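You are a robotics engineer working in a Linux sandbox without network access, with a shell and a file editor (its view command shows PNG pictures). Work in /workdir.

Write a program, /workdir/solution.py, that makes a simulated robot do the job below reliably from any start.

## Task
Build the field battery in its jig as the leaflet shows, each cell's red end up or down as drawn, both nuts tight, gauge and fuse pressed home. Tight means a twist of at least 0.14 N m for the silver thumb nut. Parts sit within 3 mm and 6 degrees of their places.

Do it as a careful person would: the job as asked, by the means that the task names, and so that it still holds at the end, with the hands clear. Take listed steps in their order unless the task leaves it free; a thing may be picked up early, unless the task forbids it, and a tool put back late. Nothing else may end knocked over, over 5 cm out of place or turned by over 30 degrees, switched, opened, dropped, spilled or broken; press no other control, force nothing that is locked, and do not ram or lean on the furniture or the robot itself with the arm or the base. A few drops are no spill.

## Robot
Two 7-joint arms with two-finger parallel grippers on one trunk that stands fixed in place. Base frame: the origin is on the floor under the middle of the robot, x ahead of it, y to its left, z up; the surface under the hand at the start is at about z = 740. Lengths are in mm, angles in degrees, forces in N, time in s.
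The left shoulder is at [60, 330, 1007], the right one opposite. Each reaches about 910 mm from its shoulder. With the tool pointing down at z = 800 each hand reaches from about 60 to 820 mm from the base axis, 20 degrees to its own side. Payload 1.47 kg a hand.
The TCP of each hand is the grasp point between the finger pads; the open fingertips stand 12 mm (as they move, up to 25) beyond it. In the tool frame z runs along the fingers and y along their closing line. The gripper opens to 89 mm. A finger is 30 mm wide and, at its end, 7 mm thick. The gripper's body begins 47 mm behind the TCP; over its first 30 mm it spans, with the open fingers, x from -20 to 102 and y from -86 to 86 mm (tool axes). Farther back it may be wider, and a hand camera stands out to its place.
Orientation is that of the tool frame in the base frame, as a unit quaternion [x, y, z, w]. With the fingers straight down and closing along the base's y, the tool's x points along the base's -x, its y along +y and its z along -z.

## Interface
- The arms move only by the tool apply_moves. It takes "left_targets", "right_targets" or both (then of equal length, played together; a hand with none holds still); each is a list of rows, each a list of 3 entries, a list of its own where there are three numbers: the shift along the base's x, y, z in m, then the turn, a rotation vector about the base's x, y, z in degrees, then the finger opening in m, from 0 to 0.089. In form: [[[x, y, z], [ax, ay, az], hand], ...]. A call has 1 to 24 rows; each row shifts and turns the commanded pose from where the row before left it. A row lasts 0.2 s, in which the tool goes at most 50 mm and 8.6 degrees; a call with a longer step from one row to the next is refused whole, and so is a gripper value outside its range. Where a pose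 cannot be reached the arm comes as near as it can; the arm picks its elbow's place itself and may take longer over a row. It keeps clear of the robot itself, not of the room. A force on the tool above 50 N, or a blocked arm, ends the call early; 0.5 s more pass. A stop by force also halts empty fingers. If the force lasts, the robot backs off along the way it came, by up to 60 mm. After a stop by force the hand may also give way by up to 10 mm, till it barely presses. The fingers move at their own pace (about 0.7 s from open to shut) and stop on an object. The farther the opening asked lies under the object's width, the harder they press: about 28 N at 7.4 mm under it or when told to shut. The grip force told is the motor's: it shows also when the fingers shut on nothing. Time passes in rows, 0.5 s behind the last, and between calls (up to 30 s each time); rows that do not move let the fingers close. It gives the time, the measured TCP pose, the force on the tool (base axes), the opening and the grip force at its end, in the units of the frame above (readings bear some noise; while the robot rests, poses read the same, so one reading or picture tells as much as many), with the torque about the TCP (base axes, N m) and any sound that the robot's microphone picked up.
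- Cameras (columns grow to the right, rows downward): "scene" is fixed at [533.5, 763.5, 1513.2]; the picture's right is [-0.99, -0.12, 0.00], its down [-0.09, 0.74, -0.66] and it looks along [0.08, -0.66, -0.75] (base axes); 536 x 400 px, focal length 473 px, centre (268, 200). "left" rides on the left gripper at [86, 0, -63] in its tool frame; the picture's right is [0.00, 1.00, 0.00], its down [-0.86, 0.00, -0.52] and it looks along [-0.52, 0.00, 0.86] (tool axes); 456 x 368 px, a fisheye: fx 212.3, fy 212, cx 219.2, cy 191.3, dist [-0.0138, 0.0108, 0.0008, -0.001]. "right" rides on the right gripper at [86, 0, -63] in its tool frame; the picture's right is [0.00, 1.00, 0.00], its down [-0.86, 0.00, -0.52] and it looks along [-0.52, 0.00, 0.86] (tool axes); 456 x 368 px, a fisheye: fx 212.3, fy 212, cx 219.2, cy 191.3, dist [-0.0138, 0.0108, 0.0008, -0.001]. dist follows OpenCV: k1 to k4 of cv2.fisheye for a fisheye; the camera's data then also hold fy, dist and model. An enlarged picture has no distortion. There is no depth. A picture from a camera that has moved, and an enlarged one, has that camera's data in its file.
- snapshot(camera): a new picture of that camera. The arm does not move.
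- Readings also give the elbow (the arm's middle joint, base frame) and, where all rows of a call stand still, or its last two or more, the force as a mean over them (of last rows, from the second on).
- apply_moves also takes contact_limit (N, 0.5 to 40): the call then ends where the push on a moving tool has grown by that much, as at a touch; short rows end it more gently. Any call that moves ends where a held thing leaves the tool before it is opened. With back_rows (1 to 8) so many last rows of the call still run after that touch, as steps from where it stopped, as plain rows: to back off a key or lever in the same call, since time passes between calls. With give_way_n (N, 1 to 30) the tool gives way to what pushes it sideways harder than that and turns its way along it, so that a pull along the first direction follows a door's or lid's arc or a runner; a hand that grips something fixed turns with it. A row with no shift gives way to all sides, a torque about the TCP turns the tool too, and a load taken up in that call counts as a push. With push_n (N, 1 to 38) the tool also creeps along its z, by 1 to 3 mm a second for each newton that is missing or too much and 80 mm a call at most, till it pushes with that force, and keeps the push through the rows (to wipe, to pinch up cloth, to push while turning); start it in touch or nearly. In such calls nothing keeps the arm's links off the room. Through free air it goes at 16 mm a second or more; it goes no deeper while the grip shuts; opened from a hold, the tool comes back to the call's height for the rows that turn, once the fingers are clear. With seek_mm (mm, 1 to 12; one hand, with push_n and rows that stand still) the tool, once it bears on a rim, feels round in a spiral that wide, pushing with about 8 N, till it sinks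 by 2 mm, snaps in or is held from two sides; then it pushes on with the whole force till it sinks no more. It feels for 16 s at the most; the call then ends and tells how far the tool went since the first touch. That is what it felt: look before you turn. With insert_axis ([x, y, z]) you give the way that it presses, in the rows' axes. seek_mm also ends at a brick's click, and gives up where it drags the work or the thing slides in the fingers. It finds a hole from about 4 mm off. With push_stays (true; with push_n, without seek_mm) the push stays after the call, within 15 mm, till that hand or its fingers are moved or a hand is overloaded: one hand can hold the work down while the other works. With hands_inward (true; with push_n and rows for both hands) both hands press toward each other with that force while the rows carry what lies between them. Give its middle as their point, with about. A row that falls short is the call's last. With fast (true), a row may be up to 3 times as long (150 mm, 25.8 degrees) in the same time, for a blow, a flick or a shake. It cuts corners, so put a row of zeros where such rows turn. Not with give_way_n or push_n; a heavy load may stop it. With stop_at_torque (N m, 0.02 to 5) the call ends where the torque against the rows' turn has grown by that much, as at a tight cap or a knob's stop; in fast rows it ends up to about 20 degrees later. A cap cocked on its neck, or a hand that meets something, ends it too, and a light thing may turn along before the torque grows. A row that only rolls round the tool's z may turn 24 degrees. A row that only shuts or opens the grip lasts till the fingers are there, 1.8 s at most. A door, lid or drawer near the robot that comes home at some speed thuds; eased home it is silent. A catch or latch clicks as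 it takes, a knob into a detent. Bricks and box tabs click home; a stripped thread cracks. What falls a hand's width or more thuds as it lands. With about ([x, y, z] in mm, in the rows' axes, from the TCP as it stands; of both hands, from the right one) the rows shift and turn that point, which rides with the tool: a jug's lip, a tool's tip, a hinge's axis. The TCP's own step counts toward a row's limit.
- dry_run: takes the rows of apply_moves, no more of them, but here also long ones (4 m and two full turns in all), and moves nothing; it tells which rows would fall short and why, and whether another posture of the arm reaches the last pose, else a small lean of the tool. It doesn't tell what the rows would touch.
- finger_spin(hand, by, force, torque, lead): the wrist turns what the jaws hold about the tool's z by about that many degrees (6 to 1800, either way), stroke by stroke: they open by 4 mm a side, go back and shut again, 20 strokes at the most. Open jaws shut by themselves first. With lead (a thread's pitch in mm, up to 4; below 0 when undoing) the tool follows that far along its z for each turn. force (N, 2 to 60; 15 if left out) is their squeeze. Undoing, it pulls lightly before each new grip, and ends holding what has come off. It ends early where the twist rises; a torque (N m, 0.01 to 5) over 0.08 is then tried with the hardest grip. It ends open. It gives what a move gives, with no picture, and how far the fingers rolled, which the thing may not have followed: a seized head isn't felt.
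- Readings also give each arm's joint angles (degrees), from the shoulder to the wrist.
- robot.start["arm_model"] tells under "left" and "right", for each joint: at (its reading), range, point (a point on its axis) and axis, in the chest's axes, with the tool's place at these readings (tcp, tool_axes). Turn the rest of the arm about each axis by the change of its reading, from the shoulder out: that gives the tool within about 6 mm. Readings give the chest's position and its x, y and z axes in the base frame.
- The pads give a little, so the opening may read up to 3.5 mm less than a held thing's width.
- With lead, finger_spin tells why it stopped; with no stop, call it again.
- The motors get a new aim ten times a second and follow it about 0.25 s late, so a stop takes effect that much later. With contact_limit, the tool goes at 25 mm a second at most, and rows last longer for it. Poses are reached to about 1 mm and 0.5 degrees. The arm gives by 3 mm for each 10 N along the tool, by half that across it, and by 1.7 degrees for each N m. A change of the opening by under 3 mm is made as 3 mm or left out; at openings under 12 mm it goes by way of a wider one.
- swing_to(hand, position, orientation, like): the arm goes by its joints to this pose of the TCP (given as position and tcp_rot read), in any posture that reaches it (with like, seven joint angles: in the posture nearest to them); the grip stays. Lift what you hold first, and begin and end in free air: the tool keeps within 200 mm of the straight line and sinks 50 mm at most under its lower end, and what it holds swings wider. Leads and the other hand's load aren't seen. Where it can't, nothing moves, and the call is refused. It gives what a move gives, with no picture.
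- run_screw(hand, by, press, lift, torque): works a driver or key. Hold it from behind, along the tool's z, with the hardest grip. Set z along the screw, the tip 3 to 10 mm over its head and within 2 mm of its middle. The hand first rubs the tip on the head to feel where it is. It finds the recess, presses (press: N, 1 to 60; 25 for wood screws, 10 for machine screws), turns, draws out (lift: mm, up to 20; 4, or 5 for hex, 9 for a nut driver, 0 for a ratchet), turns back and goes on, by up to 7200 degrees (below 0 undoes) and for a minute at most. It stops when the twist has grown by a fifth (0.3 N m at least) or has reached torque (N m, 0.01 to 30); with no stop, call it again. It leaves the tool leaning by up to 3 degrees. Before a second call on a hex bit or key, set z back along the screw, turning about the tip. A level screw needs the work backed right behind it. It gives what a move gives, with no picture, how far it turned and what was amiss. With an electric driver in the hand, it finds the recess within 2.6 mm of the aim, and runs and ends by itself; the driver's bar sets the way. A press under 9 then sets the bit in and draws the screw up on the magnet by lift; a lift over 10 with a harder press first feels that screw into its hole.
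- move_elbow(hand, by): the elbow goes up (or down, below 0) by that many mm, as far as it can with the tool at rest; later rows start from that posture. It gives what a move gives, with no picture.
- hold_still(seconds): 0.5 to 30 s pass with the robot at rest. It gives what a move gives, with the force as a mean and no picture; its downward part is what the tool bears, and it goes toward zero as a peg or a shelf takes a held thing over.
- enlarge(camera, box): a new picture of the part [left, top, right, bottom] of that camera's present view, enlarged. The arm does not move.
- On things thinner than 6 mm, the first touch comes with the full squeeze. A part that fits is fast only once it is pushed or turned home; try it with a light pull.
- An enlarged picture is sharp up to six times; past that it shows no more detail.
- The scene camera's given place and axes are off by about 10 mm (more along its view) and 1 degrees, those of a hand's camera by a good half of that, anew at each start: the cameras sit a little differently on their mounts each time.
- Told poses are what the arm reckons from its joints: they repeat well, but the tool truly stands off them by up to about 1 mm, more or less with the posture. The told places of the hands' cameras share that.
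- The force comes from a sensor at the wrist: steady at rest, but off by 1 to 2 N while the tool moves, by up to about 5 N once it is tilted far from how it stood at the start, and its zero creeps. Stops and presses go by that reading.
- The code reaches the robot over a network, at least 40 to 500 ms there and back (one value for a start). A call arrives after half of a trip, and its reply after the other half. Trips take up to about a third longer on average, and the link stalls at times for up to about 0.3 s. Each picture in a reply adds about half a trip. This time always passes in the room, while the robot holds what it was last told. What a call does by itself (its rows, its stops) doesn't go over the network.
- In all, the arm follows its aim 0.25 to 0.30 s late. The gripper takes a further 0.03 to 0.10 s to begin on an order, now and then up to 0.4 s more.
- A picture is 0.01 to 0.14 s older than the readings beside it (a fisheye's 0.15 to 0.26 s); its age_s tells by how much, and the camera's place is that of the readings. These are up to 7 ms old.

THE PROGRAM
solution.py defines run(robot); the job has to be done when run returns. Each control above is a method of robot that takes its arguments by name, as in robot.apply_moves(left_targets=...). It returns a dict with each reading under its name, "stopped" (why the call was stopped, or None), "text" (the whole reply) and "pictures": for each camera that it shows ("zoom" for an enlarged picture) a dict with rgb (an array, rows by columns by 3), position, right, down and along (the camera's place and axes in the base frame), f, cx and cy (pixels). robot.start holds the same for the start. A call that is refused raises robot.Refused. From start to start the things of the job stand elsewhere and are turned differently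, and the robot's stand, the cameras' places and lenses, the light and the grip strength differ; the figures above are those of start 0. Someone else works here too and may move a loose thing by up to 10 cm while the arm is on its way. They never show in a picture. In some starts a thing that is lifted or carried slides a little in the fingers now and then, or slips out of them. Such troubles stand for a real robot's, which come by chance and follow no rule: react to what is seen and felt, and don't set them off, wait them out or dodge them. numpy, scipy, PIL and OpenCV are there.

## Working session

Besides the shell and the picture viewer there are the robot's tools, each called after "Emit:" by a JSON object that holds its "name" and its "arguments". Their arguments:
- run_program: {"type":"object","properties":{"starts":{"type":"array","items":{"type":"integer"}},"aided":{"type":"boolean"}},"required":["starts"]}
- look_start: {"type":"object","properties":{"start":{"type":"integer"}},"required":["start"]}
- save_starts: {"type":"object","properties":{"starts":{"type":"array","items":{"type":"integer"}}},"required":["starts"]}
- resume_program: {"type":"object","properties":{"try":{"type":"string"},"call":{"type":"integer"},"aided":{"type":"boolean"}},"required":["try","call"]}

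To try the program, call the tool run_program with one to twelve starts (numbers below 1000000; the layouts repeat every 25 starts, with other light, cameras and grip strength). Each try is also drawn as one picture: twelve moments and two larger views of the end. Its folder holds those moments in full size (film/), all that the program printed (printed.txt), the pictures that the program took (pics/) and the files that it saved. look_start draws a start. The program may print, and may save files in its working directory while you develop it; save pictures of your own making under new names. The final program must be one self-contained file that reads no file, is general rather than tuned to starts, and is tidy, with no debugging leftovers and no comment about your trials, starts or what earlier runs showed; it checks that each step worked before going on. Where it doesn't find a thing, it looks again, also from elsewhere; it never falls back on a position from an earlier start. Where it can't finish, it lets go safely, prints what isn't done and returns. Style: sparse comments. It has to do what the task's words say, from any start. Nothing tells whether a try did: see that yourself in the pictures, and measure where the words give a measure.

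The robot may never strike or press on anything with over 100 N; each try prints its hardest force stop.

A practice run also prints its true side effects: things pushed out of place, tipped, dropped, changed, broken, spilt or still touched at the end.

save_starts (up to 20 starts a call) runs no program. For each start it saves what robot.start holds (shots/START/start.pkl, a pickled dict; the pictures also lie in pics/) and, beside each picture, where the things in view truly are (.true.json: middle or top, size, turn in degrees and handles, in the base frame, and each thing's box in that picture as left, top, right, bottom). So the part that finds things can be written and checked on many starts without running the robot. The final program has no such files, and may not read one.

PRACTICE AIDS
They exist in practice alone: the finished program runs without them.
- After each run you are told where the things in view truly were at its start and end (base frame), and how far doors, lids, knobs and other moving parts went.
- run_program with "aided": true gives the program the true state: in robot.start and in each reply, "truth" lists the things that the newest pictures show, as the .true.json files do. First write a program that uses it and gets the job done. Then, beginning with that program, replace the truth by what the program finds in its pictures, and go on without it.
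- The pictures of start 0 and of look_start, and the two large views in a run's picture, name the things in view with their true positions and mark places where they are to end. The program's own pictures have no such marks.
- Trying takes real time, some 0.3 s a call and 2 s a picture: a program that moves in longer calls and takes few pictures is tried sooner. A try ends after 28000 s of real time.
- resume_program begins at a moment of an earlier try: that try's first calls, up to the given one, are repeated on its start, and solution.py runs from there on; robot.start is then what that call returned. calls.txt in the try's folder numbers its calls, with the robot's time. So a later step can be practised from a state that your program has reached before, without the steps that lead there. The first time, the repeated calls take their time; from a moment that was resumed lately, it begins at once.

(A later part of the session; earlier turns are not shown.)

```bash
cd /workdir; wc -l src/*.py; cat src/i_nuts.py src/j_job.py
```

```text
    80 src/a_geom.py
   208 src/b_view.py
   221 src/c_parts.py
   248 src/d_arm.py
   374 src/e_find.py
   218 src/f_plan.py
   234 src/g_bench.py
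   210 src/h_hand.py
   113 src/i_nuts.py
   310 src/j_job.py
  2216 total

# ---------------------------------------------------------------- turning nuts

PITCH = 0.8
LID_TOP = TABLE + 96.5
TIGHT, FIRM = 0.15, 0.2


class Wrench:
    """A hand that turns a nut about its stud in strokes, from the yaw `first` clockwise to `last`."""

    def __init__(self, arm, nut, tilt):
        self.arm, self.nut = arm, nut
        R, corner = tool([0, 0, 0], 0, tilt).R, [-15.5, 0, tip_depth(NUT.size[0])]
        self.hold = Pose([min(7, tilt / 2) - 15.5, 0, 3] - R @ corner, R)
        self.first = self.last = self.yaw = self.zero = 0.0

    def pose(self, yaw):
        lead = PITCH * wrap(yaw - (self.first + self.last) / 2) / 360
        return flat(*self.nut.pose.p[:2], LID_TOP + lead, yaw) @ self.hold

    def widen(self, obstacle):
        """Find the widest stroke that the arm reaches, and return its angle."""
        arm, heading = self.arm, azimuth(self.nut.middle - self.arm.shoulder)
        good = np.array([yaw for yaw in heading + np.arange(-120, 121, 5)
                         if 280 < arm.stretch(self.pose(yaw)) < REACH - 4 and hand(self.pose(yaw), 34).gap(obstacle) > 8])
        run = max(np.split(good, np.flatnonzero(np.diff(good) > 6) + 1), key=len)
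        if len(run) < 2:
            return 0.0
        self.yaw, half = (run[0] + run[-1]) / 2, min(80, (run[-1] - run[0]) / 2)
        self.first, self.last = self.yaw + half, self.yaw - half
        poses = [self.pose(self.first), self.pose(self.last), raised(self.pose(self.yaw))]
        return 2 * half * all(arm.stretch(p) < REACH and arm.posture(p) is not None for p in poses)

    def turn(self, yaw, **options):
        path = [self.pose(a) for a in np.linspace(self.yaw, yaw, int(abs(yaw - self.yaw) / 8) + 2)[1:]]
        stopped = self.arm.move(*path, loaded=self.arm.opening < NUT.size[0], **options)["stopped"]
        middle = (self.first + self.last) / 2
        self.yaw = middle + wrap(self.arm.pose.yaw - middle) if stopped else yaw
        return stopped

    def twist(self):
        lever = (self.arm.pose.p - self.nut.middle) / 1000
        return self.arm.reading("moment")[2] + np.cross(lever, self.arm.force)[2] - self.zero

    def regrip(self, opening):
        self.arm.grip(30)
        self.turn(self.first, rest=3)
        self.zero += self.twist()
        self.arm.grip(opening)
        if abs(self.arm.width - NUT.size[0] + 1) > 3:
            self.arm.grip(34)
            raise Trouble("the nut is not between the fingers")

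    @property
    def is_down(self):
        """Whether the nut has had about the turns that bring it down on the lid."""
        return self.nut.pose.p[2] < LID_TOP + 1.5

    def run_down(self, most=8 * 360):
        """Turn with a light grip until the nut bears or has gone `most` degrees."""
        turned, snags = 0.0, 0
        while turned < most - 1:
            self.regrip(NUT.size[0] - 5)
            stopped = self.turn(max(self.last, self.first + turned - most), stop_at_torque=0.09)
            turned += self.first - self.yaw
            self.nut.pose.p[2] = max(LID_TOP, self.nut.pose.p[2] - PITCH * (self.first - self.yaw) / 360)
            log(f"{self.first - self.yaw:.0f}{'!' if stopped else ''}/{norm(self.arm.force):.0f}")
            if stopped and self.is_down:
                break
            snags = snags + 1 if stopped else 0
            if snags > 2:
                raise Trouble("a nut sticks on its stud")
        log("ran", round(turned))

    def start(self):
        """Turn the nut well onto its thread, short of the lid."""
        height = self.nut.pose.p[2]
        self.run_down((height - LID_TOP - 1) / PITCH * 360)
        if not self.arm.is_anchored(2):
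            self.nut.pose.p[2] = height
            raise Trouble("a nut does not catch its thread")

    def wring(self):
        """One stroke with the hardest grip, in small steps; returns the greatest twist met."""
        self.regrip(0)
        peak = 0.0
        while self.yaw - 3 >= self.last and peak < FIRM:
            self.turn(self.yaw - 3)
            peak = max(peak, self.twist())
        log(f"wrung {self.first - self.yaw:.0f} {peak:.2f} {self.arm.reading('grasp_force')}")
        return peak

    def tighten(self):
        peaks = []
        while len(peaks) < 8:
            peaks.append(self.wring())
            if peaks[-1] >= FIRM or sum(peak >= TIGHT for peak in peaks) >= 3:
                return
            if peaks[-1] < 0.06:
                self.run_down(4 * 360)
        raise Trouble("a nut does not get tight")


def wrench_for(arms, nut, obstacle):
    """The way to turn the nut that has a useful stroke with the least lean."""
    for least in (90, 40):
        for tilt in range(0, 36, 5):
            wrenches = [Wrench(arm, nut, tilt) for arm in arms]
            strokes = [wrench.widen(obstacle) for wrench in wrenches]
            if max(strokes) >= least:
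                return wrenches[int(np.argmax(strokes))]
    raise Trouble("no hand can turn the nut")

# ---------------------------------------------------------------- the job

class Step:
    """A part, its seat in the jig, the part that guides it, and how far above its seat it meets that part."""

    def __init__(self, kind, seat, guide, entry):
        self.kind, self.seat, self.guide, self.entry = kind, seat, guide, entry

    def goal(self, jig):
        return Thing(self.kind, jig.pose @ self.seat)


STACK = [Step(CELL, flat(x, y, 8), JIG, 13) for x, y in CUPS[0:2] + CUPS[4:6]]
STACK += [Step(CELL, Pose([x, y, 73], OVERTURNED), JIG, 13) for x, y in CUPS[2:4] + CUPS[6:8]]
STACK += [Step(FRAME, flat(0, 0, 60), JIG, 48.5)]
STACK += [Step(kind, flat(x, 0, 73), FRAME, 5) for kind, x in ((RED, -54), (BLUE, 0), (BLACK, 54))]
STACK += [Step(LID, flat(0, 0, 87), JIG, 21.5)]
STACK += [Step(NUT, flat(x, 0, 101.5), LID, 7) for x in (-STUD, STUD)]
PLUGS = [Step(GAUGE, flat(22, 0, 98.7), LID, 6.2), Step(FUSE, flat(-36, 0, 98), LID, 6.5)]
PRESS = 17


class Target:
    """Where the held part has to go; it follows the part that guides it as that is measured anew."""

    def __init__(self, arm, part, guide, entry):
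        self.arm, self.entry, self.stalls = arm, entry, 0
        self.guide = Thing(guide.kind, guide.pose)
        self.seat = guide.pose.inv @ part

    @property
    def part(self):
        return self.guide.pose @ self.seat

    def over(self, height):
        return (self.part @ self.arm.load.hold).shifted(Z * height)

    @property
    def height(self):
        return self.arm.pose.p[2] - self.over(0).p[2]


def is_seated(thing, goal):
    off = thing.middle - goal.middle
    turned = min(norm(rotvec((goal.pose @ turn).R @ thing.pose.R.T)) for turn in goal.kind.likenesses())
    return thing.kind is goal.kind and norm(off[:2]) < 4 and abs(off[2]) < 5 and turned < 13


def persist(action, *arguments):
    """Try an action up to three times."""
    for _ in range(2):
        with suppress(Trouble):
            return action(*arguments)
        log("\nTROUBLE again")
    return action(*arguments)


class Job(Handling):
    def __init__(self, robot):
        super().__init__(robot)
        self.home = set()

    def align(self, arm, target):
        """Measure the held part and the part that guides it in one picture."""
        guide, wide = target.guide, arm.load.kind.size[0] > 100
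        view = arm.zoom(np.r_[arm.carried().cloud, guide.cloud if wide else square(target.part, 0, 0, 45, 35)])
        arm.load.confirm(view)
        covers = [arm.carried()] + [t for t in self.things() if t.kind is not guide.kind]
        slack = (2, 2, 1, 0.1, 0.1, 1) if wide else (2, 2, 0, 0, 0, 1)
        starts = [guide, sweep(view, Thing(guide.kind, guide.pose), [0], 2.5, covers)]
        fits = [settle([view], start, slack, covers=covers) for start in starts]
        guide.pose = max(fits, key=lambda fit: agreement([view], fit, covers, 1.5)).pose
        log(f"a{agreement([view], guide, covers, 1.5):.2f}")

    def approach(self, arm, target):
        """Bring the held part to just above its mouth."""
        self.align(arm, target)
        arm.move(target.over(target.entry + 15), target.over(target.entry + 5), rest=2, contact_limit=6)
        self.align(arm, target)
        arm.move(target.over(target.entry + 3))

    def drop_in(self, arm, target):
        self.approach(arm, target)
        arm.move(target.over(target.entry - 4), step=1, contact_limit=3)
        log("in", round(target.height - target.entry, 1))
        if target.height > target.entry - 2.5:
            arm.play(arm.still(2), push_n=8, seek_mm=3, insert_axis=[0, 0, -1])
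            log("SEEK", (arm.pose.p - target.over(0).p).round(1))
        return -4 < self.lower(arm, target.over(0)) < min(4, target.entry / 2)

    def over_studs(self, arm, target):
        """Feel a long part onto the studs, one end after the other."""
        aside = -75 * self.frame.R[:, 1] - 35 * unit(target.over(0).R[:, 0] * [1, 1, 0])
        self.travel(arm, self.above(arm, target.over(target.entry + 20).shifted(aside)))
        self.align(arm, target)
        arm.move(target.over(target.entry + 20))
        tips = target.part.shifted(Z * target.entry)
        far = X * np.sign((tips.inv @ (arm.pose @ CAMERA.p))[0])

        def pose(a, b):
            a, b = a + far * STUD, b - far * STUD
            return tips @ Pose(a, rot(unit(np.cross(far, a - b)) * between(far, a - b))) @ Pose(-far * STUD) @ arm.load.hold

        def sinks(up, down):
            arm.move(up, step=3, rest=3)
            free = arm.force
            arm.move(down, step=1.5, rest=4)
            log(f"t{(arm.force - free)[2]:.1f}")
            if arm.force[2] - free[2] < 0.8:
                return True
            arm.move(up, step=3, rest=2)
            arm.load.confirm(arm.zoom(arm.carried().cloud))
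            return False

        rings = [(0, 0)] + [(rot([0, 0, 360 * i / n]) @ X * r)[:2] for r, n in ((0.9, 6), (1.8, 12)) for i in range(n)]
        for x, y in rings:
            if sinks(pose([x, y, 2.5], [x, y, 9]), pose([x, y, -3], [x, y, 3.5])):
                for swing in (0, 0.8, -0.8, 1.6, -1.6, 2.4, -2.4):
                    if sinks(pose([x, y, -3], [x, y + swing, 2.5]), pose([x, y, -3], [x, y + swing, -3])):
                        return abs(self.lower(arm, target.over(0))) < 3
        return False

    def push_in(self, arm, target):
        """Push a plug in; one that slides in the fingers twice is left standing in its socket, to be pressed."""
        self.home.discard(arm.load.kind)
        self.approach(arm, target)
        force = arm.bear_down(PRESS + 2, target.over(-4).p[2])
        if target.height > target.entry - 2.5:
            arm.play(arm.still(2), push_n=PRESS + 2, seek_mm=2, insert_axis=[0, 0, -1])
            log("SEEK", (arm.pose.p - target.over(0).p).round(1))
        elif force < PRESS:
            target.stalls += 1
        elif target.height < 1.5:
            self.home.add(arm.load.kind)
        return target.height < target.entry - 2.5 and (target.stalls > 1 or arm.is_anchored(2.5))

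    def insert(self, arm, stop, step):
        target = Target(arm, stop.part, next(t for t in self.things() if t.kind is step.guide), step.entry)
        way = self.over_studs if step.kind in (FRAME, LID) else self.push_in if step in PLUGS else self.drop_in
        for _ in range(3):
            if way != self.over_studs:
                self.travel(arm, self.above(arm, target.over(step.entry + 20)))
            if way(arm, target):
                self.built.append(Thing(step.kind, stop.part))
                arm.let_go(stop.opening)
                self.rise(arm)
                return self.confirm(arm, self.built[-1])
            arm.move(arm.aim.shifted(Z * (step.entry + 8 - target.height)), step=5)
        raise Trouble(f"the {step.kind.name} does not go into its place")

    def confirm(self, arm, part):
        """Look whether a part has stayed where it was put, and the right way round."""
        place, view = part.pose, self.sight(arm, part, 2)
        if not view or part.kind in (CELL, GAUGE) and other_way_round(view, part, self.things(but=part)):
            self.built.remove(part)
            raise Astray(part, "does not show in its place")
        part.pose = place

    def advance(self, step):
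        """Take a part one move toward its place; true once it is there."""
        goal = step.goal(self.jig)
        for thing in self.loose:
            if is_seated(thing, goal):
                log("SEATED")
                self.loose.remove(thing)
                self.built.append(goal)
                return True
        if any(self.shift(thing) for thing in self.loose if thing.propped or thing.fallen):
            return False
        found = self.choose(goal)
        if not found:
            alike = [thing for thing in self.loose if thing.kind is step.kind]
            if any(self.stage(thing, goal) for thing in alike) or any(map(self.shift, alike)):
                return False
            self.loose = [thing for thing in self.loose if thing not in alike]
            raise Impasse(f"there is no way to bring a {step.kind.name} to its place")
        thing, route = found
        first, last = route[0], route[-1]
        self.pick(first, thing)
        if last is not first:
            self.hand_over(first.arm, last.arm, last.grasp)
        self.insert(last.arm, last.stops[-1], step)
        return True

    def clear_way(self):
        """Move a part that the pack would put out of reach; true if there is none."""
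        pack = [step.goal(self.jig) for step in STACK]
        blocked = (thing for thing in self.loose if thing.kind is not CELL
                   and not cheapest(self.arms, grasps(thing), [pick_station(thing, self.things(but=thing) + pack)]))
        return not any(self.shift(thing, pack) for thing in blocked)

    def recover(self, trouble):
        """Empty the hands and find again what has gone astray."""
        for action in (self.rise, self.empty):
            for arm in self.arms:
                action(arm)
        if isinstance(trouble, Astray):
            for place in trouble.places:
                self.look_round(trouble.kind, place)
        self.search()

    def persevere(self, action, *arguments):
        """Repeat an action until it reports success, and put right what goes wrong in between."""
        trouble, patience, troubles = None, 15, 0
        while patience > 0:
            patience -= 1
            try:
                if trouble:
                    self.recover(trouble)
                trouble = None
                if action(*arguments):
                    return
            except Trouble as new:
                log("\nTROUBLE", new)
                note("trouble", self)
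                trouble, troubles = new, troubles + 1
                patience -= 4 * isinstance(new, Impasse)
                if troubles % 5 == 0:
                    self.forget()
        raise trouble or Trouble("it takes too many moves")

    def work_nut(self, nut, actions):
        """Bring the fingers down round a nut on its stud and turn it as the actions say."""
        wrench = wrench_for(self.arms, nut, self.leaflet.cloud)
        arm = wrench.arm
        log("\nnut", arm.side, round(between(wrench.hold.R[:, 2], -Z)), round(wrench.first - wrench.last))
        arm.opening = 34
        self.travel(arm, raised(wrench.pose(wrench.yaw)))
        try:
            for height, span in ((19, 3), (0, 2)):
                if not self.sight(arm, nut, span):
                    raise Trouble("a nut is not on its stud")
                if arm.move(wrench.pose(wrench.yaw).shifted(Z * height), rest=2, contact_limit=5)["stopped"]:
                    raise Trouble("something is in the way to a nut")
            try:
                for action in actions:
                    action(wrench)
            finally:
                arm.grip(34)
                wrench.turn((wrench.first + wrench.last) / 2)
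        finally:
            self.rise(arm)

    def fasten(self):
        """Draw the nuts down in turn, as one alone would tip the lid up."""
        a, b = (thing for thing in self.built if thing.kind is NUT)
        for nut, actions in ((a, [Wrench.start]), (b, [Wrench.run_down]), (a, [Wrench.run_down, Wrench.tighten]),
                             (b, [Wrench.tighten]), (a, [Wrench.tighten])):
            persist(self.work_nut, nut, actions)

    def press_home(self, part):
        """Press on a plug with the shut fingers until it sinks no more."""
        top = part.pose @ (Z * part.kind.size[2])
        arm, pose = poking(self.arms, top, self.leaflet.cloud)
        arm.opening = 0
        self.travel(arm, raised(pose))
        arm.move(pose.shifted(Z * 12), step=10, rest=2)
        arm.move(pose.shifted(-4 * Z), step=1.5, contact_limit=2)
        force = arm.bear_down(PRESS + 4, pose.p[2] - 6, True)
        height = arm.pose.p[2] - pose.p[2]
        log("\npress", arm.side, round(between(pose.R[:, 2], -Z)), round(height, 1))
        self.rise(arm)
        if force < PRESS or height > 3.5:
            raise Trouble(f"the {part.kind.name} does not go home")
        self.home.add(part.kind)

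    def plug(self, step):
        self.persevere(self.advance, step)
        if step.kind not in self.home:
            with suppress(Trouble):
                persist(self.press_home, self.built[-1])

    def inspect(self):
        arm = self.handiest(self.frame.p)
        self.look_from(arm, (0, -90, 290), (0, 0, 95))
        for part in self.built[-4:]:
            if not self.sight(arm, part, 2):
                raise Trouble(f"the {part.kind.name} does not show in its place")
            if part.kind is not NUT and part.kind not in self.home:
                raise Trouble(f"the {part.kind.name} is not pressed home")

    def tasks(self):
        return [("finding the parts", self.survey),
                ("making room", partial(self.persevere, self.clear_way)),
                *((step.kind.name, partial(self.persevere, self.advance, step)) for step in STACK),
                ("tightening the nuts", self.fasten),
                *((step.kind.name, partial(self.plug, step)) for step in PLUGS),
                ("the last look", self.inspect)]

    def withdraw(self):
        """Put down what the hands still hold and take them clear."""
        for action in (self.rise, self.empty, self.park) if self.frame else ():
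            for arm in self.arms:
                with suppress(Trouble):
                    action(arm)


def run(robot):
    job = Job(robot)
    tasks = job.tasks()
    for done, (_, task) in enumerate(tasks):
        try:
            task()
        except Exception as trouble:
            print(f"Stopped: {trouble}. Not done: {', '.join(name for name, _ in tasks[done:])}.")
            break
    else:
        print("The battery is built.")
    job.withdraw()
```

```bash
cd /workdir; cat src/f_plan.py src/g_bench.py
```

```text
# ---------------------------------------------------------------- planning grasps

TRAVEL = TABLE + 128
PAD = grid((-15.5, 16), (0, 1), 0, 1.0) + np.arange(-30, 0.1)[:, None] * Z
TILTS = (-30, -20, -10, -5, 0, 5, 10, 15, 20, 30, 40, 45, 50, 60, 70)
NEVER = float("inf")


def hand(pose, opening):
    return Thing(hand_kind(round(opening)), pose)


def stands_round(thing):
    return thing.kind.turns > 2 and abs(thing.pose.R[2, 2]) > 0.7


class Grasp:
    """`hold` is the tool's pose in the part's axes."""

    def __init__(self, hold, width, cost):
        self.hold, self.width, self.cost = hold, width, cost


def grasps(thing, anywhere=False):
    """Ways to pinch the thing as it lies, with the tool leaning about the fingers' closing line."""
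    kind, pose, found = thing.kind, thing.levelled, []
    up = int(abs(pose.R[2]).argmax())
    height, level = kind.size[up], [i for i in range(3) if i != up]
    depths = {min(height - 1.0, d) for d in (28, 21, 15, 11, 8)}
    offsets = (0, 2.5, 5, 8, 12) if thing.fallen else (0, 9, 12, 15, 18) if up != 2 else (0,)
    if anywhere and kind.size[0] > 100:
        offsets = (0, 40, 60, 80)
    offsets = sorted({sign * offset for offset in offsets for sign in (-1, 1)}, key=abs)
    for i, j in [level] if stands_round(thing) else [level, level[::-1]]:
        width = kind.size[i]
        bulge, half = height / 2 + 1 if kind.turns > 2 and j == 2 else 0, kind.size[j] / 2
        if kind is NUT and thing.fallen:
            bulge, half = COLLAR + 1.5 if up == 2 else height / 2 - 1, 3
        for side in () if width > 66 else (90,) if stands_round(thing) else (90, -90):
            yaw = azimuth(pose.R[:, i]) + side
            ahead = rot([0, 0, yaw]) @ X
            for tilt in TILTS:
                R = tool([0, 0, 0], yaw, tilt).R
                pad = (PAD.reshape(-1, 3) + Z * tip_depth(width)) @ R.T
                low = pad[:, 2].min()
                for depth in depths:
                    along = pad[pad[:, 2] < low + depth - bulge] @ ahead
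                    for offset in offsets if len(along) else ():
                        touch = along[abs(along - along.mean() + offset) < half]
                        if len(touch) > 24:
                            p = thing.middle + ahead * (offset - along.mean()) + Z * (height / 2 - depth - low)
                            cost = 0.04 * abs(tilt) + 0.03 * abs(offset) + 25 / np.sqrt(len(touch)) + 0.5 * (tilt < 0)
                            found.append(Grasp(pose.inv @ Pose(p, R), width, cost))
    return found


def raised(pose, part=None):
    """The pose straight above at which the hand, and the part it holds, clear the whole bench."""
    bottom = min(hand(pose, 20).bottom, NEVER if part is None else part.bottom)
    return pose.shifted(Z * max(25.0, TRAVEL - bottom))


class Station:
    """The poses (each with a cost) in which a part can be picked up or put down at a place, and what stands round it."""

    def __init__(self, thing, poses, others, spare, camera_height=40):
        self.costs, self.poses = zip(*poses)
        self.spare, self.bottom, self.camera_level = spare, thing.bottom, thing.middle[2] + camera_height
        cloud = np.concatenate([other.cloud for other in others])
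        self.cloud = cloud[np.linalg.norm(cloud - thing.middle, axis=1) < 380]

    def strain(self, arm, pose):
        if pose.R[2, 2] > 0.02 or (pose @ CAMERA.p)[2] < self.camera_level or arm.stretch(pose) > REACH:
            return NEVER
        if is_level(pose) and pose.p[2] < TABLE + 100:
            return NEVER
        top = pose.shifted(Z * (TRAVEL - self.bottom))
        stretch, twist = max(arm.stretch(pose), arm.stretch(top)), arm.attitude(pose)[1]
        if stretch > REACH or arm.stretch(pose) < 260 or abs(twist) > 155:
            return NEVER
        return 0.05 * max(0.0, stretch - 600) + (twist / 100) ** 2

    def crowding(self, pose, width):
        """What the nearness of other things costs, and the opening that goes with it."""
        floor = hand(pose, width).bottom - TABLE
        best = (NEVER, width)
        for spare, cost in zip(self.spare, (0, 0.7, 1.4)) if floor > 0.3 else ():
            opening = min(OPEN, width + 2 * spare)
            gap = hand(pose, width).gap(self.cloud, 10)
            for lift in (0, 20, 45):
                gap = min(gap, hand(pose.shifted(Z * lift), opening).gap(self.cloud, 10)) if gap > 0.4 else 0
            if gap > 0.4:
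                best = min(best, (cost + 5 / gap - 0.5, opening))
            if gap > 6:
                break
        return best

    def admits_arm(self, arm, pose):
        """Whether the arm gets to the pose with its wrist clear of the bench."""
        posture = arm.posture(pose)
        if posture is None:
            return False
        wrist = arm.wrist(posture)
        return wrist[2] > TABLE + 95 and np.linalg.norm(self.cloud - wrist, axis=1).min(initial=NEVER) > 75

    def options(self, arm, grasp):
        options = [(self.costs[k] + self.strain(arm, pose @ grasp.hold), k) for k, pose in enumerate(self.poses)]
        return sorted(option for option in options if option[0] < NEVER)

    def best(self, arm, grasp, options, limit):
        """The cheapest Stop for this grasp, if one costs less than the limit."""
        best = None
        for strain, k in options:
            if strain >= limit:
                break
            pose = self.poses[k] @ grasp.hold
            cost, opening = self.crowding(pose, grasp.width)
            if strain + cost < limit and self.admits_arm(arm, pose):
                best, limit = Stop(self.poses[k], opening, strain + cost), strain + cost
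        return best


class Stop:
    """The part's pose at a station, in the turn that suits the hand, and how far the fingers open there."""

    def __init__(self, part, opening, cost):
        self.part, self.opening, self.cost = part, opening, cost


class Plan:
    def __init__(self, arm, grasp, stops):
        self.arm, self.grasp, self.stops = arm, grasp, stops
        self.cost = grasp.cost + sum(stop.cost for stop in stops)


def cheapest(arms, holds, stations, limit=30.0):
    """The best arm and grasp that serve all the stations."""
    ranked = []
    for arm in arms:
        for grasp in holds:
            options = []
            for station in stations:
                if all(options):
                    options.append(station.options(arm, grasp))
            if all(options):
                ranked.append((grasp.cost + sum(o[0][0] for o in options), arm, grasp, options))
    best = None
    for least, arm, grasp, options in sorted(ranked, key=lambda r: r[0]):
        if least >= limit:
            break
        stops, slack = [], limit - least
        for station, choice in zip(stations, options):
            stop = station.best(arm, grasp, choice, slack + choice[0][0])
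            if stop is None:
                break
            stops.append(stop)
            slack -= stop.cost - choice[0][0]
        else:
            best = Plan(arm, grasp, stops)
            limit = best.cost
    return best


def pick_station(thing, others):
    turns = thing.kind.likenesses() if stands_round(thing) else [Pose()]
    return Station(thing, [(0, thing.pose @ turn) for turn in turns], others, (8, 5, 3))


def place_station(thing, others):
    return Station(thing, [(0, thing.pose @ turn) for turn in thing.kind.likenesses()], others, (4, 2.2))


def lay_station(kind, resting, others):
    """Any of the resting poses; if need be, the part is let go a little askew or above the table."""
    leans = [(0, UPRIGHT)] + [(3, rot(rotvec(side) / 9)) for side in kind.sides]
    poses = [(cost + 0.8 * lift, Thing(kind, pose @ Pose(kind.middle, lean) @ Pose(-kind.middle) @ turn).on_table(lift).pose)
             for pose in resting for turn in kind.likenesses()[::max(1, kind.turns // 4)]
             for cost, lean in leans for lift in (0, 2, 5)]
    return Station(Thing(kind, resting[0]), poses, others, (8, 5, 3), 15)


def meeting(giver, hold_a, taker, hold_b, point):
    """A pose of a cell in mid-air, and the taker's hold on it, that both hands reach without touching."""
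    def ranked(arm, poses):
        costs = [(0.02 * norm(arm.attitude(p)[0]) + (arm.attitude(p)[1] / 90) ** 2 + 0.05 * max(0, arm.stretch(p) - 590), k)
                 for k, p in enumerate(poses) if arm.within_reach(p) and arm.stretch(p) > 300 and p.R[2, 2] < 0.2]
        return sorted(costs)[:6]

    found, turns = [], CELL.likenesses()
    toward_giver = np.sign((hold_a.p - CELL.middle)[2])
    for swing in (-30, -15, 0, 15, 30):
        for pitch in (-20, 0, 20):
            R = rot([0, 0, giver.sign * toward_giver * 90 + swing]) @ rot([0, 90 + pitch, 0])
            poses = [Pose(point - R @ CELL.middle, R) @ turn for turn in turns]
            for cost_a, a in ranked(giver, [p @ hold_a for p in poses]):
                for cost_b, b in ranked(taker, [p @ hold_b for p in poses]):
                    found.append((cost_a + cost_b, poses[a], poses[b]))
    for _, a, b in sorted(found, key=lambda f: f[0])[:200]:
        giving, taking = hand(a @ hold_a, 34), hand(b @ hold_b, 34)
        if taking.gap(giving.cloud) > 7 and all(arm.posture(h.pose) is not None for arm, h in ((giver, giving), (taker, taking))):
            return a, b
    return None


def poking(arms, point, obstacle):
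    """The arm and the pose with the least lean in which the shut fingers bear on the point from above."""
    for tilt in range(0, 61, 5):
        found, tip = [], [-14.5 * (tilt > 0), 0, tip_depth(0)]
        for arm in arms:
            R = tool(point, azimuth(point - arm.shoulder), tilt).R
            pose = Pose(point - R @ tip, R)
            if 280 < arm.stretch(pose) and max(arm.stretch(pose), arm.stretch(raised(pose))) < REACH - 15:
                if hand(pose, 0).gap(obstacle) > 8 and arm.posture(pose) is not None:
                    found.append((arm, pose))
        if found:
            return min(found, key=lambda f: f[0].stretch(f[1]))
    raise Trouble("no hand can press there")

# ---------------------------------------------------------------- knowing the bench

SPOTS = ((0, -180), (220, -160), (220, 80), (-210, -170), (-380, -110), (-290, 90))


def facing(arm, eye, target, roll):
    """A tool pose whose camera looks at the target from `eye`, or from as near to it as the arm gets."""
    for _ in range(40):
        d = unit(target - eye)
        R = rot(unit(np.cross(-Z, d)) * between(-Z, d)) @ tool(eye, azimuth(eye - arm.shoulder) + roll, 20).R
        pose = Pose(eye - R @ CAMERA.p, R)
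        if 280 < arm.stretch(pose) < REACH - 25:
            break
        eye = eye + 15 * unit((eye - arm.shoulder) * [1, 1, 0]) * np.sign(400 - arm.stretch(pose))
    return pose


def square(frame, x, y, half_x, half_y, heights=(0,)):
    return frame @ [[x + i * half_x, y + j * half_y, z] for i in (-1, 1) for j in (-1, 1) for z in heights]


def calibrate(arm):
    """Learn where the camera truly sits from its view of the open fingers; true if they show clearly."""
    kind, tcp, slack = fingers_kind(arm.width), arm.pose, (8, 8, 8, 1, 1, 1)
    views = [arm.zoom(tcp @ points) for points in (kind.cloud, *kind.shape.solids)]
    for view in views:
        view.fingers = []
    camera = views[0].pose
    rough = [sweep(views[0], Thing(kind, tcp.shifted(depth * camera.R[:, 2])), [0], 18, (), camera.R) for depth in range(-26, 27, 2)]
    fingers = max(rough, key=lambda f: agreement(views[:1], settle(views[:1], f, slack, (6, 4, 3, 2), (), tcp.R)))
    settle(views, fingers, slack, axes=tcp.R)
    log("cal", round(agreement(views, fingers), 2), CAMERA.inv @ fingers.pose.inv @ camera)
    if agreement(views, fingers) < 0.82:
        return False
    arm.camera = fingers.pose.inv @ camera
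    return True


def parking_place(arm):
    return tool([260, arm.sign * 630, 1120], arm.sign * 50)


class Bench:
    """Where everything stands, and the ways of the two arms between it."""

    def __init__(self, robot):
        self.link = Link(robot)
        self.arms = [Arm(self.link, "right"), Arm(self.link, "left")]
        self.frame = self.jig = self.leaflet = None
        self.fixed, self.loose, self.built = [], [], []
        self.doubted, self.shunned = [], []
        self.asides = cycle((0, 50, -50))

    def other(self, arm):
        return self.arms[arm is self.arms[0]]

    def handiest(self, point):
        return min(self.arms, key=lambda arm: abs(norm((point - arm.shoulder)[:2]) - 500))

    def things(self, but=None):
        return [t for t in self.fixed + self.built + self.loose if t is not but]

    def clear(self, arm, path, margin):
        """Whether the hand and its load keep away from the leaflet and the other hand along the path."""
        other = self.other(arm)
        cloud = np.concatenate([t.cloud for t in (self.leaflet, hand(other.pose, other.width)) if t])
        moving = [hand(pose, arm.width) for pose in path] + [arm.carried(pose) for pose in path if arm.load]
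        return all(thing.gap(cloud) >= margin for thing in moving)

    def headroom(self, arm, pose):
        lowest = min(t.bottom for t in [hand(pose, 20)] + ([arm.carried(pose)] if arm.load else []))
        return lowest - max([TRAVEL] + [t.top + 15 for t in self.loose if t.propped])

    def above(self, arm, pose, headroom=0.0):
        return pose.shifted(Z * max(0.0, headroom - self.headroom(arm, pose)))

    def drawn_back(self, arm, pose, by):
        return pose.shifted(by * (0.4 * Z - unit(self.frame.R[:, 1] + unit((pose.p - arm.shoulder) * [1, 1, 0]))))

    def rise(self, arm):
        top = self.above(arm, arm.pose)
        if not arm.at(top, 1):
            arm.move(top, step=20)

    def glide_over(self, arm, goal):
        """Go by rows, round the leaflet and the other hand."""
        for first, last in ((0, 0), (70, 0), (0, 70), (70, 70), (140, 140), (210, 210), (-70, -70)):
            stops = [arm.pose, self.drawn_back(arm, arm.pose, first), self.drawn_back(arm, goal, last), goal]
            legs = [arm.glide(a, b) for a, b, wanted in zip(stops, stops[1:], (first, True, last)) if wanted]
            path = [self.above(arm, pose) for leg in legs for pose in leg]
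            if all(map(arm.within_reach, path[:-1])) and self.clear(arm, path[:-1], 8):
                return arm.move(*path, goal, rest=2)

    def swing_over(self, arm, goal):
        """Go by the joints, well above the bench, which also brings the elbow up."""
        def aloft(pose):
            poses = [self.drawn_back(arm, self.above(arm, pose, 60), by) for by in (0, 70, 150)]
            return [p for p in poses if 260 < arm.stretch(p) < REACH - 10]

        for start in aloft(arm.pose):
            if not arm.at(start):
                arm.move(start)
            for end in aloft(goal):
                posture = arm.posture(end)
                way = [] if posture is None else arm.swing_way(posture)
                if way and min(self.headroom(arm, pose) for pose in way) > 10 and self.clear(arm, way, 24):
                    for stride in (150, 35):
                        with suppress(Refusal):
                            arm.swing(end, posture, stride)
                            return arm.move(goal, rest=2)
                        log("REFUSED")
        log("NOSWING")

    def travel(self, arm, goal, alone=True):
        """Go over the bench to a pose in free air."""
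        if alone:
            self.park(self.other(arm))
        self.rise(arm)
        awkward = any(norm(p.p - parking_place(arm).p) < 10 or is_level(p) for p in (arm.pose, goal)) or abs(arm.joints[2]) > 60
        for way in (self.swing_over, self.glide_over) if awkward and not arm.at(goal, 20) else (self.glide_over, self.swing_over):
            way(arm, goal)
            if arm.at(goal) and arm.wrist(arm.joints)[2] > goal.p[2] - 15:
                return
        raise Trouble(f"the {arm.side} hand does not get to its place")

    def park(self, arm):
        if not arm.at(parking_place(arm), 10):
            self.travel(arm, parking_place(arm), False)

    def hover(self, arm, x, y, z, tilt):
        pose = tool([x, arm.sign * y, z], 0, tilt)
        with suppress(Refusal):
            arm.swing(pose, arm.posture(pose))
        arm.play(arm.still(4))

    def calibrate_cameras(self):
        for arm in self.arms:
            for x, y in ((560, 200), (560, 420), (620, 150)):
                self.hover(arm, x, y, 1010, 35)
                if calibrate(arm):
                    break
            else:
                raise Trouble(f"the {arm.side} camera does not show its fingers clearly")

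    def look_from(self, arm, eye, target, roll=0.0):
        """Turn the camera on the target, as far as the arm gets there."""
        pose = facing(arm, self.frame @ eye, self.frame @ target, roll)
        if arm.posture(pose) is not None:
            with suppress(Trouble):
                self.travel(arm, pose)

    def find_jig(self):
        """Set the bench's frame on the jig; returns close views of it and wide ones round it."""
        for x, y in ((420, 300), (480, 150), (330, 480)):
            for arm in self.arms:
                self.hover(arm, x, y, 1080, 31)
            score, rough = max((spot_jig(arm.snapshot()) for arm in self.arms), key=lambda f: f[0])
            log("jig", round(score, 2))
            if score < 0.18:
                continue
            self.frame, arm, views, wide = rough, self.handiest(rough.p), [], []
            for aside in (130, 0, -130):
                self.look_from(arm, (aside, -110, 270), (0, 0, 0))
                views.append(arm.zoom(square(rough, 0, 0, 120, 50, (0, 60))))
                wide += [arm.snapshot()] if aside else []
            jig = Thing(JIG, spot_jig(views[1], rough.p, 60, 1.5, rough.yaw + np.arange(-8, 9))[1])
            self.frame = settle(views, jig, (5, 5, 0, 0, 0, 2), (8, 6, 4, 3, 3, 3)).pose
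            log(round(agreement(views, jig, (), 2), 2), self.frame)
            if agreement(views, jig, (), 2) > 0.55:
                return [take_grey(view, self.frame) for view in views], [take_grey(view, self.frame) for view in wide]
        raise Trouble("no jig is to be seen")

    def bench_views(self, spots, aside=0.0):
        """Pictures of spots on the bench, each from above and aslant."""
        views = []
        for arm in sorted(self.arms, key=lambda arm: arm.at(parking_place(arm), 10)):
            for x, y in (spot for spot in spots if self.handiest(self.frame @ [*spot, 0]) is arm):
                side = np.copysign(1, x)
                for dx, dy, z, roll in ((aside, -70, 340, 0), (aside - 190 * side, -130 - abs(aside), 300, 70 * side)):
                    self.look_from(arm, (x + dx, y + dy, z), (x, y, 0), roll)
                    views.append(take_grey(arm.zoom(square(self.frame, x, y, 150, 125), 0), self.frame))
        return views

    def survey(self):
        self.calibrate_cameras()
        views, wide = self.find_jig()
        self.jig = max((Thing(JIG, self.frame @ turn) for turn in JIG.likenesses()), key=lambda jig: markings(views, jig))
        self.leaflet = spot_leaflet(wide, self.frame)
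        self.fixed = [self.jig, self.leaflet]
        self.take_stock(views + self.bench_views(SPOTS))
        self.search()

    def missing(self, kind):
        return COUNTS[kind] - sum(t.kind is kind for t in self.loose + self.built)

    def take_stock(self, views, fallen=False):
        """Look in the views for all the things that are not accounted for."""
        for kind in (RACK, TRAY):
            if all(thing.kind is not kind for thing in self.fixed):
                self.fixed += find(views, kind, (self.frame, *BENCH), self.fixed, 1, [self.jig])
        for kind in filter(self.missing, COUNTS):
            taken = [self.jig] + self.loose + [thing for thing in self.doubted if thing.kind is kind]
            self.loose += find(views, kind, (self.frame, *BENCH), self.fixed + self.built, self.missing(kind),
                               taken, kind.falls if fallen else ())

    def look_round(self, kind, place):
        """Look for a missing part round this place, also on top of other things."""
        if self.missing(kind):
            x, y, _ = self.frame.inv @ place
            half = 125 + kind.size.max() / 2
            region = (self.frame, (x - half, x + half), (y - half, y + half))
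            thing = find_astray(self.bench_views([(x, y)], next(self.asides)), kind, region, self.things())
            if thing:
                thing.vouched = True
                self.loose.append(thing)

    def forget(self):
        """Drop the loose things that a look over the bench finds again."""
        self.loose, self.doubted = [thing for thing in self.loose if thing.propped or thing.fallen], []

    def search(self):
        """Go over the whole bench again, from other places, while any part is missing."""
        for aside in (60, -60):
            if any(map(self.missing, COUNTS)):
                log("\nsearch")
                views = self.bench_views(SPOTS, aside)
                if aside < 0:
                    self.forget()
                self.take_stock(views, True)
            for kind in COUNTS:
                for thing in self.fixed:
                    if thing.kind is not LEAFLET:
                        self.look_round(kind, thing.middle)
```

```bash
cd /workdir; cat src/h_hand.py; cat an.py; ls -d */036* 036* 2>/dev/null | head -20
```

```text
# ---------------------------------------------------------------- handling parts

def total(route):
    return sum(plan.cost for plan in route)


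class Handling(Bench):
    def route(self, thing, goal, others):
        """One plan that takes the thing to the goal, or two that meet in mid-air; None if there is neither."""
        pick, place = pick_station(thing, others), place_station(goal, others)
        routes = [[cheapest(self.arms, grasps(thing), [pick, place])]]
        if thing.kind is CELL and thing.pose.R[2, 2] * goal.pose.R[2, 2] < -0.5:
            routes = [[cheapest([arm], grasps(thing), [pick]), cheapest([self.other(arm)], grasps(goal), [place])]
                      for arm in self.arms]
        return min((route for route in routes if all(route)), key=total, default=None)

    def choose(self, goal):
        """The loose part that gets to the goal most easily, and its route; None if none gets there at one go."""
        for likeness in (1, 0, -1):
            routes = [(thing, self.route(thing, goal, self.things(but=thing))) for thing in self.loose
                      if thing.kind is goal.kind and round(thing.pose.R[2, 2] * goal.pose.R[2, 2]) == likeness]
            if any(route for _, route in routes):
                return min((r for r in routes if r[1]), key=lambda r: total(r[1]))
        return None

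    def free_places(self, kind, rests, others, most):
        """Poses in which a part can rest on bare table, the handiest places first."""
        cloud = np.concatenate([other.cloud for other in others])
        cloud = cloud[cloud[:, 2] < TABLE + 80, :2]
        spots = (self.frame @ grid((-400, 261), (-240, 61), 0, 20.0)).reshape(-1, 3)
        room = np.array([np.linalg.norm(cloud - spot[:2], axis=1).min() for spot in spots]) - norm(kind.size[:2]) / 2
        cost = np.linalg.norm(spots - [540, 0, TABLE], axis=1) + 8 * np.maximum(0, 45 - room)
        cost[room < 8] = NEVER
        for place in self.shunned:
            cost += 900 * (np.linalg.norm(spots - place, axis=1) < 130)
        for _ in range(most):
            if rests and cost.min() < NEVER:
                spot = spots[cost.argmin()]
                cost[np.linalg.norm(spots - spot, axis=1) < 70] = NEVER
                yield [kind.resting(rest, *spot[:2], yaw) for rest in rests for yaw in range(0, 360, 45)]

    def lay_stations(self, kind, others, most):
        """Where a part can be laid down: first in the attitudes it is worked from, then ever farther from them."""
        for rests in (kind.rests, kind.sides, kind.falls[-1:]):
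            for poses in self.free_places(kind, rests, others, most):
                yield lay_station(kind, poses, others)

    def shift(self, thing, later=()):
        """Move a loose part into the open, clear of what comes later; false if there is no way."""
        others = self.things(but=thing)
        pick = pick_station(thing, others)
        holds = [grasp for grasp in grasps(thing, True) if cheapest(self.arms, [grasp], [pick])]
        for station in self.lay_stations(thing.kind, [*others, *later], 4) if holds else ():
            plan = cheapest(self.arms, holds, [pick, station], 40)
            if plan:
                self.pick(plan, thing)
                self.put_down(plan.arm, plan.stops[1])
                return True
        return False

    def stage(self, thing, goal):
        """Lay a loose part down where it has a route to the goal; false if there is no way."""
        others = self.things(but=thing)
        pick, holds, found = pick_station(thing, others), grasps(thing), []
        for poses in self.free_places(thing.kind, thing.kind.rests, others, 6):
            for staged in (Thing(thing.kind, pose) for pose in poses):
                plan = cheapest(self.arms, holds, [pick, pick_station(staged, others)])
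                onward = plan and self.route(staged, goal, others)
                if onward:
                    found.append([plan, *onward])
            if found:
                plan = min(found, key=total)[0]
                self.pick(plan, thing)
                self.put_down(plan.arm, plan.stops[1])
                return True
        return False

    def sight(self, arm, thing, span, least=0.45):
        """Measure a thing again from where the hand now is; returns the picture, or None if it is not there."""
        view, covers = take_grey(arm.zoom(thing.cloud, 6 + 2 * span), self.frame), self.things(but=thing)
        turns = [0] if stands_round(thing) else np.linspace(-span, span, 9)
        seen = sweep(view, Thing(thing.kind, thing.pose), turns, span, covers)
        settle([view], seen, (5, 5, 1, 2, 2, 5) if thing.propped else (5, 5, 0, 0, 0, 5), (6, 4, 3, 2), covers)
        log(f"s{agreement([view], seen, covers, 2):.2f}")
        if thing.kind in (FRAME, LID):
            least = 0.6 if thing.vouched else 0.8 if thing in self.built else 0.74
        if agreement([view], seen, covers, 2) < least:
            return None
        thing.pose = seen.pose
        return view

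    def recognise(self, arm, thing):
        """Make sure from above that a loose part lies as it is thought to."""
        self.loose.remove(thing)
        doubtful = (thing.kind is CELL or thing.fallen) and not thing.vouched
        view = self.sight(arm, thing, 7, 0.72 if doubtful else 0.56)
        if not view:
            self.doubted.append(thing)
            raise Astray(thing, "is not as it was")
        turned = thing.kind not in (FRAME, LID) and not thing.propped and other_way_round(view, thing, self.things())
        if turned:
            turned.vouched = True
            self.loose.append(turned)
            raise Trouble(f"the {thing.kind.name} lies the other way round")

    def pick(self, plan, thing):
        arm, grasp, stop = plan.arm, plan.grasp, plan.stops[0]
        thing.pose, arm.opening = stop.part, stop.opening
        pose = thing.pose @ grasp.hold
        log("\npick", thing.kind.name, arm.side, round(plan.cost, 1), "tilt", round(between(pose.R[:, 2], -Z)))
        self.travel(arm, self.above(arm, raised(pose)))
        self.recognise(arm, thing)
        clearance = thing.top + 8 - hand(pose, stop.opening).bottom
        for upper, lower, span in ((clearance + 15, clearance, 2.5), (clearance, 3, 2), (3, 2, 0)):
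            pose = thing.pose @ grasp.hold
            arm.move(pose.shifted(Z * upper), pose.shifted(Z * lower), rest=2, contact_limit=6)
            if not arm.at(pose.shifted(Z * lower)):
                raise Astray(thing, "cannot be reached")
            if span and not self.sight(arm, thing, span):
                raise Astray(thing, "does not show between the fingers")
        if arm.move(pose, step=1, contact_limit=3)["stopped"]:
            arm.move(arm.aim.shifted(Z * 1.2))
        view = arm.close_on(grasp.width) and self.sight(arm, thing, 4 if thing.propped else 2)
        if not view:
            arm.grip(stop.opening)
            raise Astray(thing, "was missed by the fingers")
        arm.load = Load(arm, thing, view)
        arm.move(arm.aim.shifted(Z * 20), step=10)
        self.rise(arm)

    def lower(self, arm, pose, beyond=5):
        """Let the held part down until it bears; returns how far that is above the tool's `pose`."""
        if arm.pose.p[2] - pose.p[2] > 4:
            arm.move(arm.aim.shifted(Z * (pose.p[2] + 3 - arm.pose.p[2])), step=2.5, contact_limit=5)
        if arm.pose.p[2] - pose.p[2] < 4.5:
            arm.move(arm.aim.shifted(Z * (pose.p[2] - beyond - arm.pose.p[2])), step=1, contact_limit=3)
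        log("end", round(arm.pose.p[2] - pose.p[2], 1))
        return arm.pose.p[2] - pose.p[2]

    def put_down(self, arm, stop):
        log("put down")
        kind = arm.load.kind
        self.travel(arm, self.above(arm, stop.part @ arm.load.hold))
        arm.load.check(arm.zoom(arm.carried().cloud))
        arm.move((stop.part @ arm.load.hold).shifted(Z * 35), step=20)
        if self.lower(arm, stop.part @ arm.load.hold, 20) > 4 and len(self.shunned) < 3:
            self.shunned.append(stop.part @ kind.middle)
            raise Trouble(f"something lies where the {kind.name} should go")
        self.loose.append(Thing(kind, Thing(kind, stop.part).levelled).on_table())
        arm.let_go(stop.opening)
        self.rise(arm)

    def lay_aside(self, arm):
        """Lay whatever the hand holds on a free part of the table."""
        for station in self.lay_stations(arm.load.kind, self.things(), 12):
            plan = cheapest([arm], [Grasp(arm.load.hold, arm.width + 1, 0)], [station])
            if plan:
                return self.put_down(arm, plan.stops[0])

    def empty(self, arm):
        """Lay the hand's load aside or, failing that, set it down right below."""
        for _ in range(3):
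            if arm.load:
                with suppress(Trouble):
                    self.lay_aside(arm)
        if arm.load:
            arm.move(arm.pose.shifted(Z * (TABLE - 3 - arm.carried().bottom)), step=4, contact_limit=3)
            arm.let_go(arm.width + 12)
            self.rise(arm)

    def hand_over(self, giver, taker, grasp):
        """Pass a cell from one hand to the other, which takes it by its other end."""
        points = sorted((self.frame @ [x, -110, 250] for x in range(-150, 251, 50)), key=lambda p: abs(p[1]))
        found = next(filter(None, (meeting(giver, giver.load.hold, taker, grasp.hold, p) for p in points[:4])), None)
        if not found:
            raise Trouble("the hands cannot meet")
        given, taken = found
        self.travel(giver, given @ giver.load.hold)
        giver.load.confirm(giver.zoom(giver.carried().cloud))
        away = unit(given.R[:, 2] * (grasp.hold.p - CELL.middle)[2])
        cell = Thing(CELL, giver.carried().pose @ given.inv @ taken)
        taker.opening = 34
        self.travel(taker, (cell.pose @ grasp.hold).shifted(110 * away), False)

        def measure(span):
            view, covers = taker.zoom(cell.cloud, 6 + 2 * span), [hand(giver.pose, giver.width + 1)]
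            sweep(view, cell, [0], span, covers, view.pose.R)
            settle([view], cell, (2, 2, 0.5, 1, 1, 0), (8, 6, 4, 3, 2), covers, cell.pose.R)
            log(f"h{agreement([view], cell, covers, 2):.2f}")
            return view, agreement([view], cell, covers, 2)

        try:
            for distance, span in ((35, 6), (0, 2)):
                taker.move((cell.pose @ grasp.hold).shifted(distance * away), rest=2, contact_limit=6)
                giver.check_grip()
                if measure(span)[1] < 0.65:
                    raise Trouble("the cell does not show to the other hand")
            taker.move(cell.pose @ grasp.hold)
            if not taker.close_on(grasp.width):
                raise Trouble("the other hand missed the cell")
        except Trouble:
            taker.grip(34)
            taker.move(taker.pose.shifted(110 * away), step=20)
            raise
        giver.let_go(34)
        giver.play(giver.still(2), loaded=True)
        taker.load = Load(taker, cell, measure(3)[0])
        giver.move(giver.pose.shifted(-110 * away), step=20)
        self.park(giver)
from dev import *
KINDS={k.name:k for k in list(globals().values()) if isinstance(k,Kind)}
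exec(open('/workdir/v/ray.py').read()); KINDS['hand']=hand_kind(19); KINDS['fingers']=fingers_kind(88.8); os.system('rm -f v/z.png v/y.png')
NAMES={'lithium cell':CELL,'orange frame':FRAME,'red contact block':RED,'blue contact block':BLUE,'black contact block':BLACK,'pack lid':LID,'silver thumb nut':NUT,'pack fuse':FUSE}
def TH(t): return Thing(KINDS[t[0]],Pose(t[1],t[2]),*t[3:4])
def truth(s):
    T={}
    for c in ['scene','left','right']:
        for t in json.load(open(f'/workdir/shots/{s%25}/pics/000_{c}.true.json'))['things']: T[(t['name'],tuple(t['centre']))]=t
    return list(T.values())
class Run:
    def __init__(s,n,start=None):
        s.dir=glob.glob(f'/workdir/runs/{n:03d}*')[0] if start is None else f'/workdir/runs/{n:03d}_start{start}'
        s.start=start; s.log=pickle.load(open(s.dir+'/log.pkl','rb')); s.V={v['n']:v for v in s.log['views']}; s.calls={c['n']:c for c in s.log['calls']}; s.marks=s.log['marks']; s.fits=s.log['fits']
    def view(s,n,camera=None):
        v=s.V[n]; f=sorted((f for f in glob.glob(f'{s.dir}/pics/*.png') if '/000_' not in f),key=lambda f:int(f.split('/')[-1].split('_')[0]))[::-1][list(s.V)[::-1].index(n)]
        pic=dict(v['pic'],rgb=cv2.imread(f)[...,::-1].copy()); t=Pose(*v['tcp'])
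        w=View(pic,t@(camera or (Pose(*v['camera']) if 'camera' in v else CAMERA.nudged(v['mount']))),[Thing(hand_kind(round(v['width']+1),False),t)]); w.n=n; w.tcp=t; w.side=v['side']; return w
    def tcp(s,n,side):
        r=s.calls[n]['reply']; return Pose(r[side+'_position'],Rotation.from_quat(r[side+'_tcp_rot']).as_matrix())
    def trace(s,a=0,b=9999):
        for n,c in s.calls.items():
            if a<=n<=b:
                for m in s.marks:
                    if m['n']==n-1: print('  --',m['tag'])
                A=c['args']; r=c.get('reply',{})
                if c['name'] in('enlarge','snapshot'): print(n,c['name']); continue
                side='left' if 'left_targets' in A or A.get('hand')=='left' else 'right'; rows=A.get(side+'_targets',[])
                o={k:v for k,v in A.items() if not k.endswith('targets') and k not in('hand','position','orientation','like')}
                d=np.sum([x[0] for x in rows],0)*1000 if rows else np.zeros(3); w=np.sum([x[1] for x in rows],0) if rows else np.zeros(3)
                if not r: print(n,c['name'],'REFUSED',c['refused']); continue
                L=lambda v,k=1: ','.join(f'{x:.{k}f}' for x in v)
                print(n,c['name'][:5],side[0],len(rows),f"d={L(d)} w={norm(w):.0f} g={rows[-1][2]*1000 if rows else 0:.0f}",o or '',f"> {L(r[side+'_position'])} F={L(r[side+'_wrist_force'])} M={L(r[side+'_moment'],2)} w={r[side+'_gripper_width']} g={r[side+'_grasp_force']}",(r['stopped'] or '')[:70])
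    def show(s,ns,cols=3,scale=1,gamma=.8,out='v/z.png',overlay=True):
        ims=[]
        for n in ns:
            v=s.view(n); F=[f for f in s.fits if n in f['views']] if overlay else []; im=draw(v,[],scale,gamma=gamma,label=str(n))
            for f in F:
                P,uv,_=visible_edges(v,TH(f['after']),[TH(c) for c in f['covers']])
                for u in uv: cv2.circle(im,tuple(np.round(((u+.5)*scale-.5)*8).astype(int)),4,(0,255,255),-1,cv2.LINE_AA,3)
            ims.append(im)
        save(out,mont(ims,cols))
    def stock(s):
        st=[m for m in s.marks if m['tag']=='survey'][0]['state']; T=truth(s.start); J=Pose(*st['frame']); out=f'{s.start} J{J.p[:2].round(1)}{J.yaw:.1f}'
        for t,d in zip(st['fixed']+st['loose'],st['dbg']):
            t=TH(t); tt=[u for u in T if NAMES[u['name']] is t.kind]
            e=min([np.r_[t.middle-u['centre']+(t.kind is LID)*4.5*Z,abs(between(t.pose.R[:,2],Z)-u['tilt'])] for u in tt],key=norm) if tt else None
            if d: out+=f' {t.kind.name[:3]}{d[0]}'+('' if e is None else f'/{norm(e):.0f}' if norm(e)<5 else f'/BAD{norm(e):.0f}{(J.inv@t.middle).round()[:2]}')
        print(out)
def restore(r,tag,n=None):
    "an offline Job in the state of a mark"
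    m=[m for m in r.marks if m['tag']==tag][-1]; st=m['state']
    class R: start=load(r.start%25)
    b=Job(R); b.frame=Pose(*st['frame']); b.fixed,b.loose,b.built=([TH(t) for t in st[k]] for k in('fixed','loose','built')); b.jig,b.leaflet=b.fixed[:2]
    for a,s in zip(b.arms,st['arms']): a.camera=Pose(*s['camera']) if 'camera' in s else CAMERA.nudged(s['mount']); a.opening=s['opening']
    b.link.state=[c['reply'] for k,c in r.calls.items() if k<=(n or m['n']) and 'left_position' in c.get('reply',{})][-1]
    return b
runs/036_start101
runs/036_start102
runs/036_start106
runs/036_start109
runs/036_start110
runs/036_start112
runs/036_start115
runs/036_start116
runs/036_start121
runs/036_start122
runs/036_start123
runs/036_start124
```

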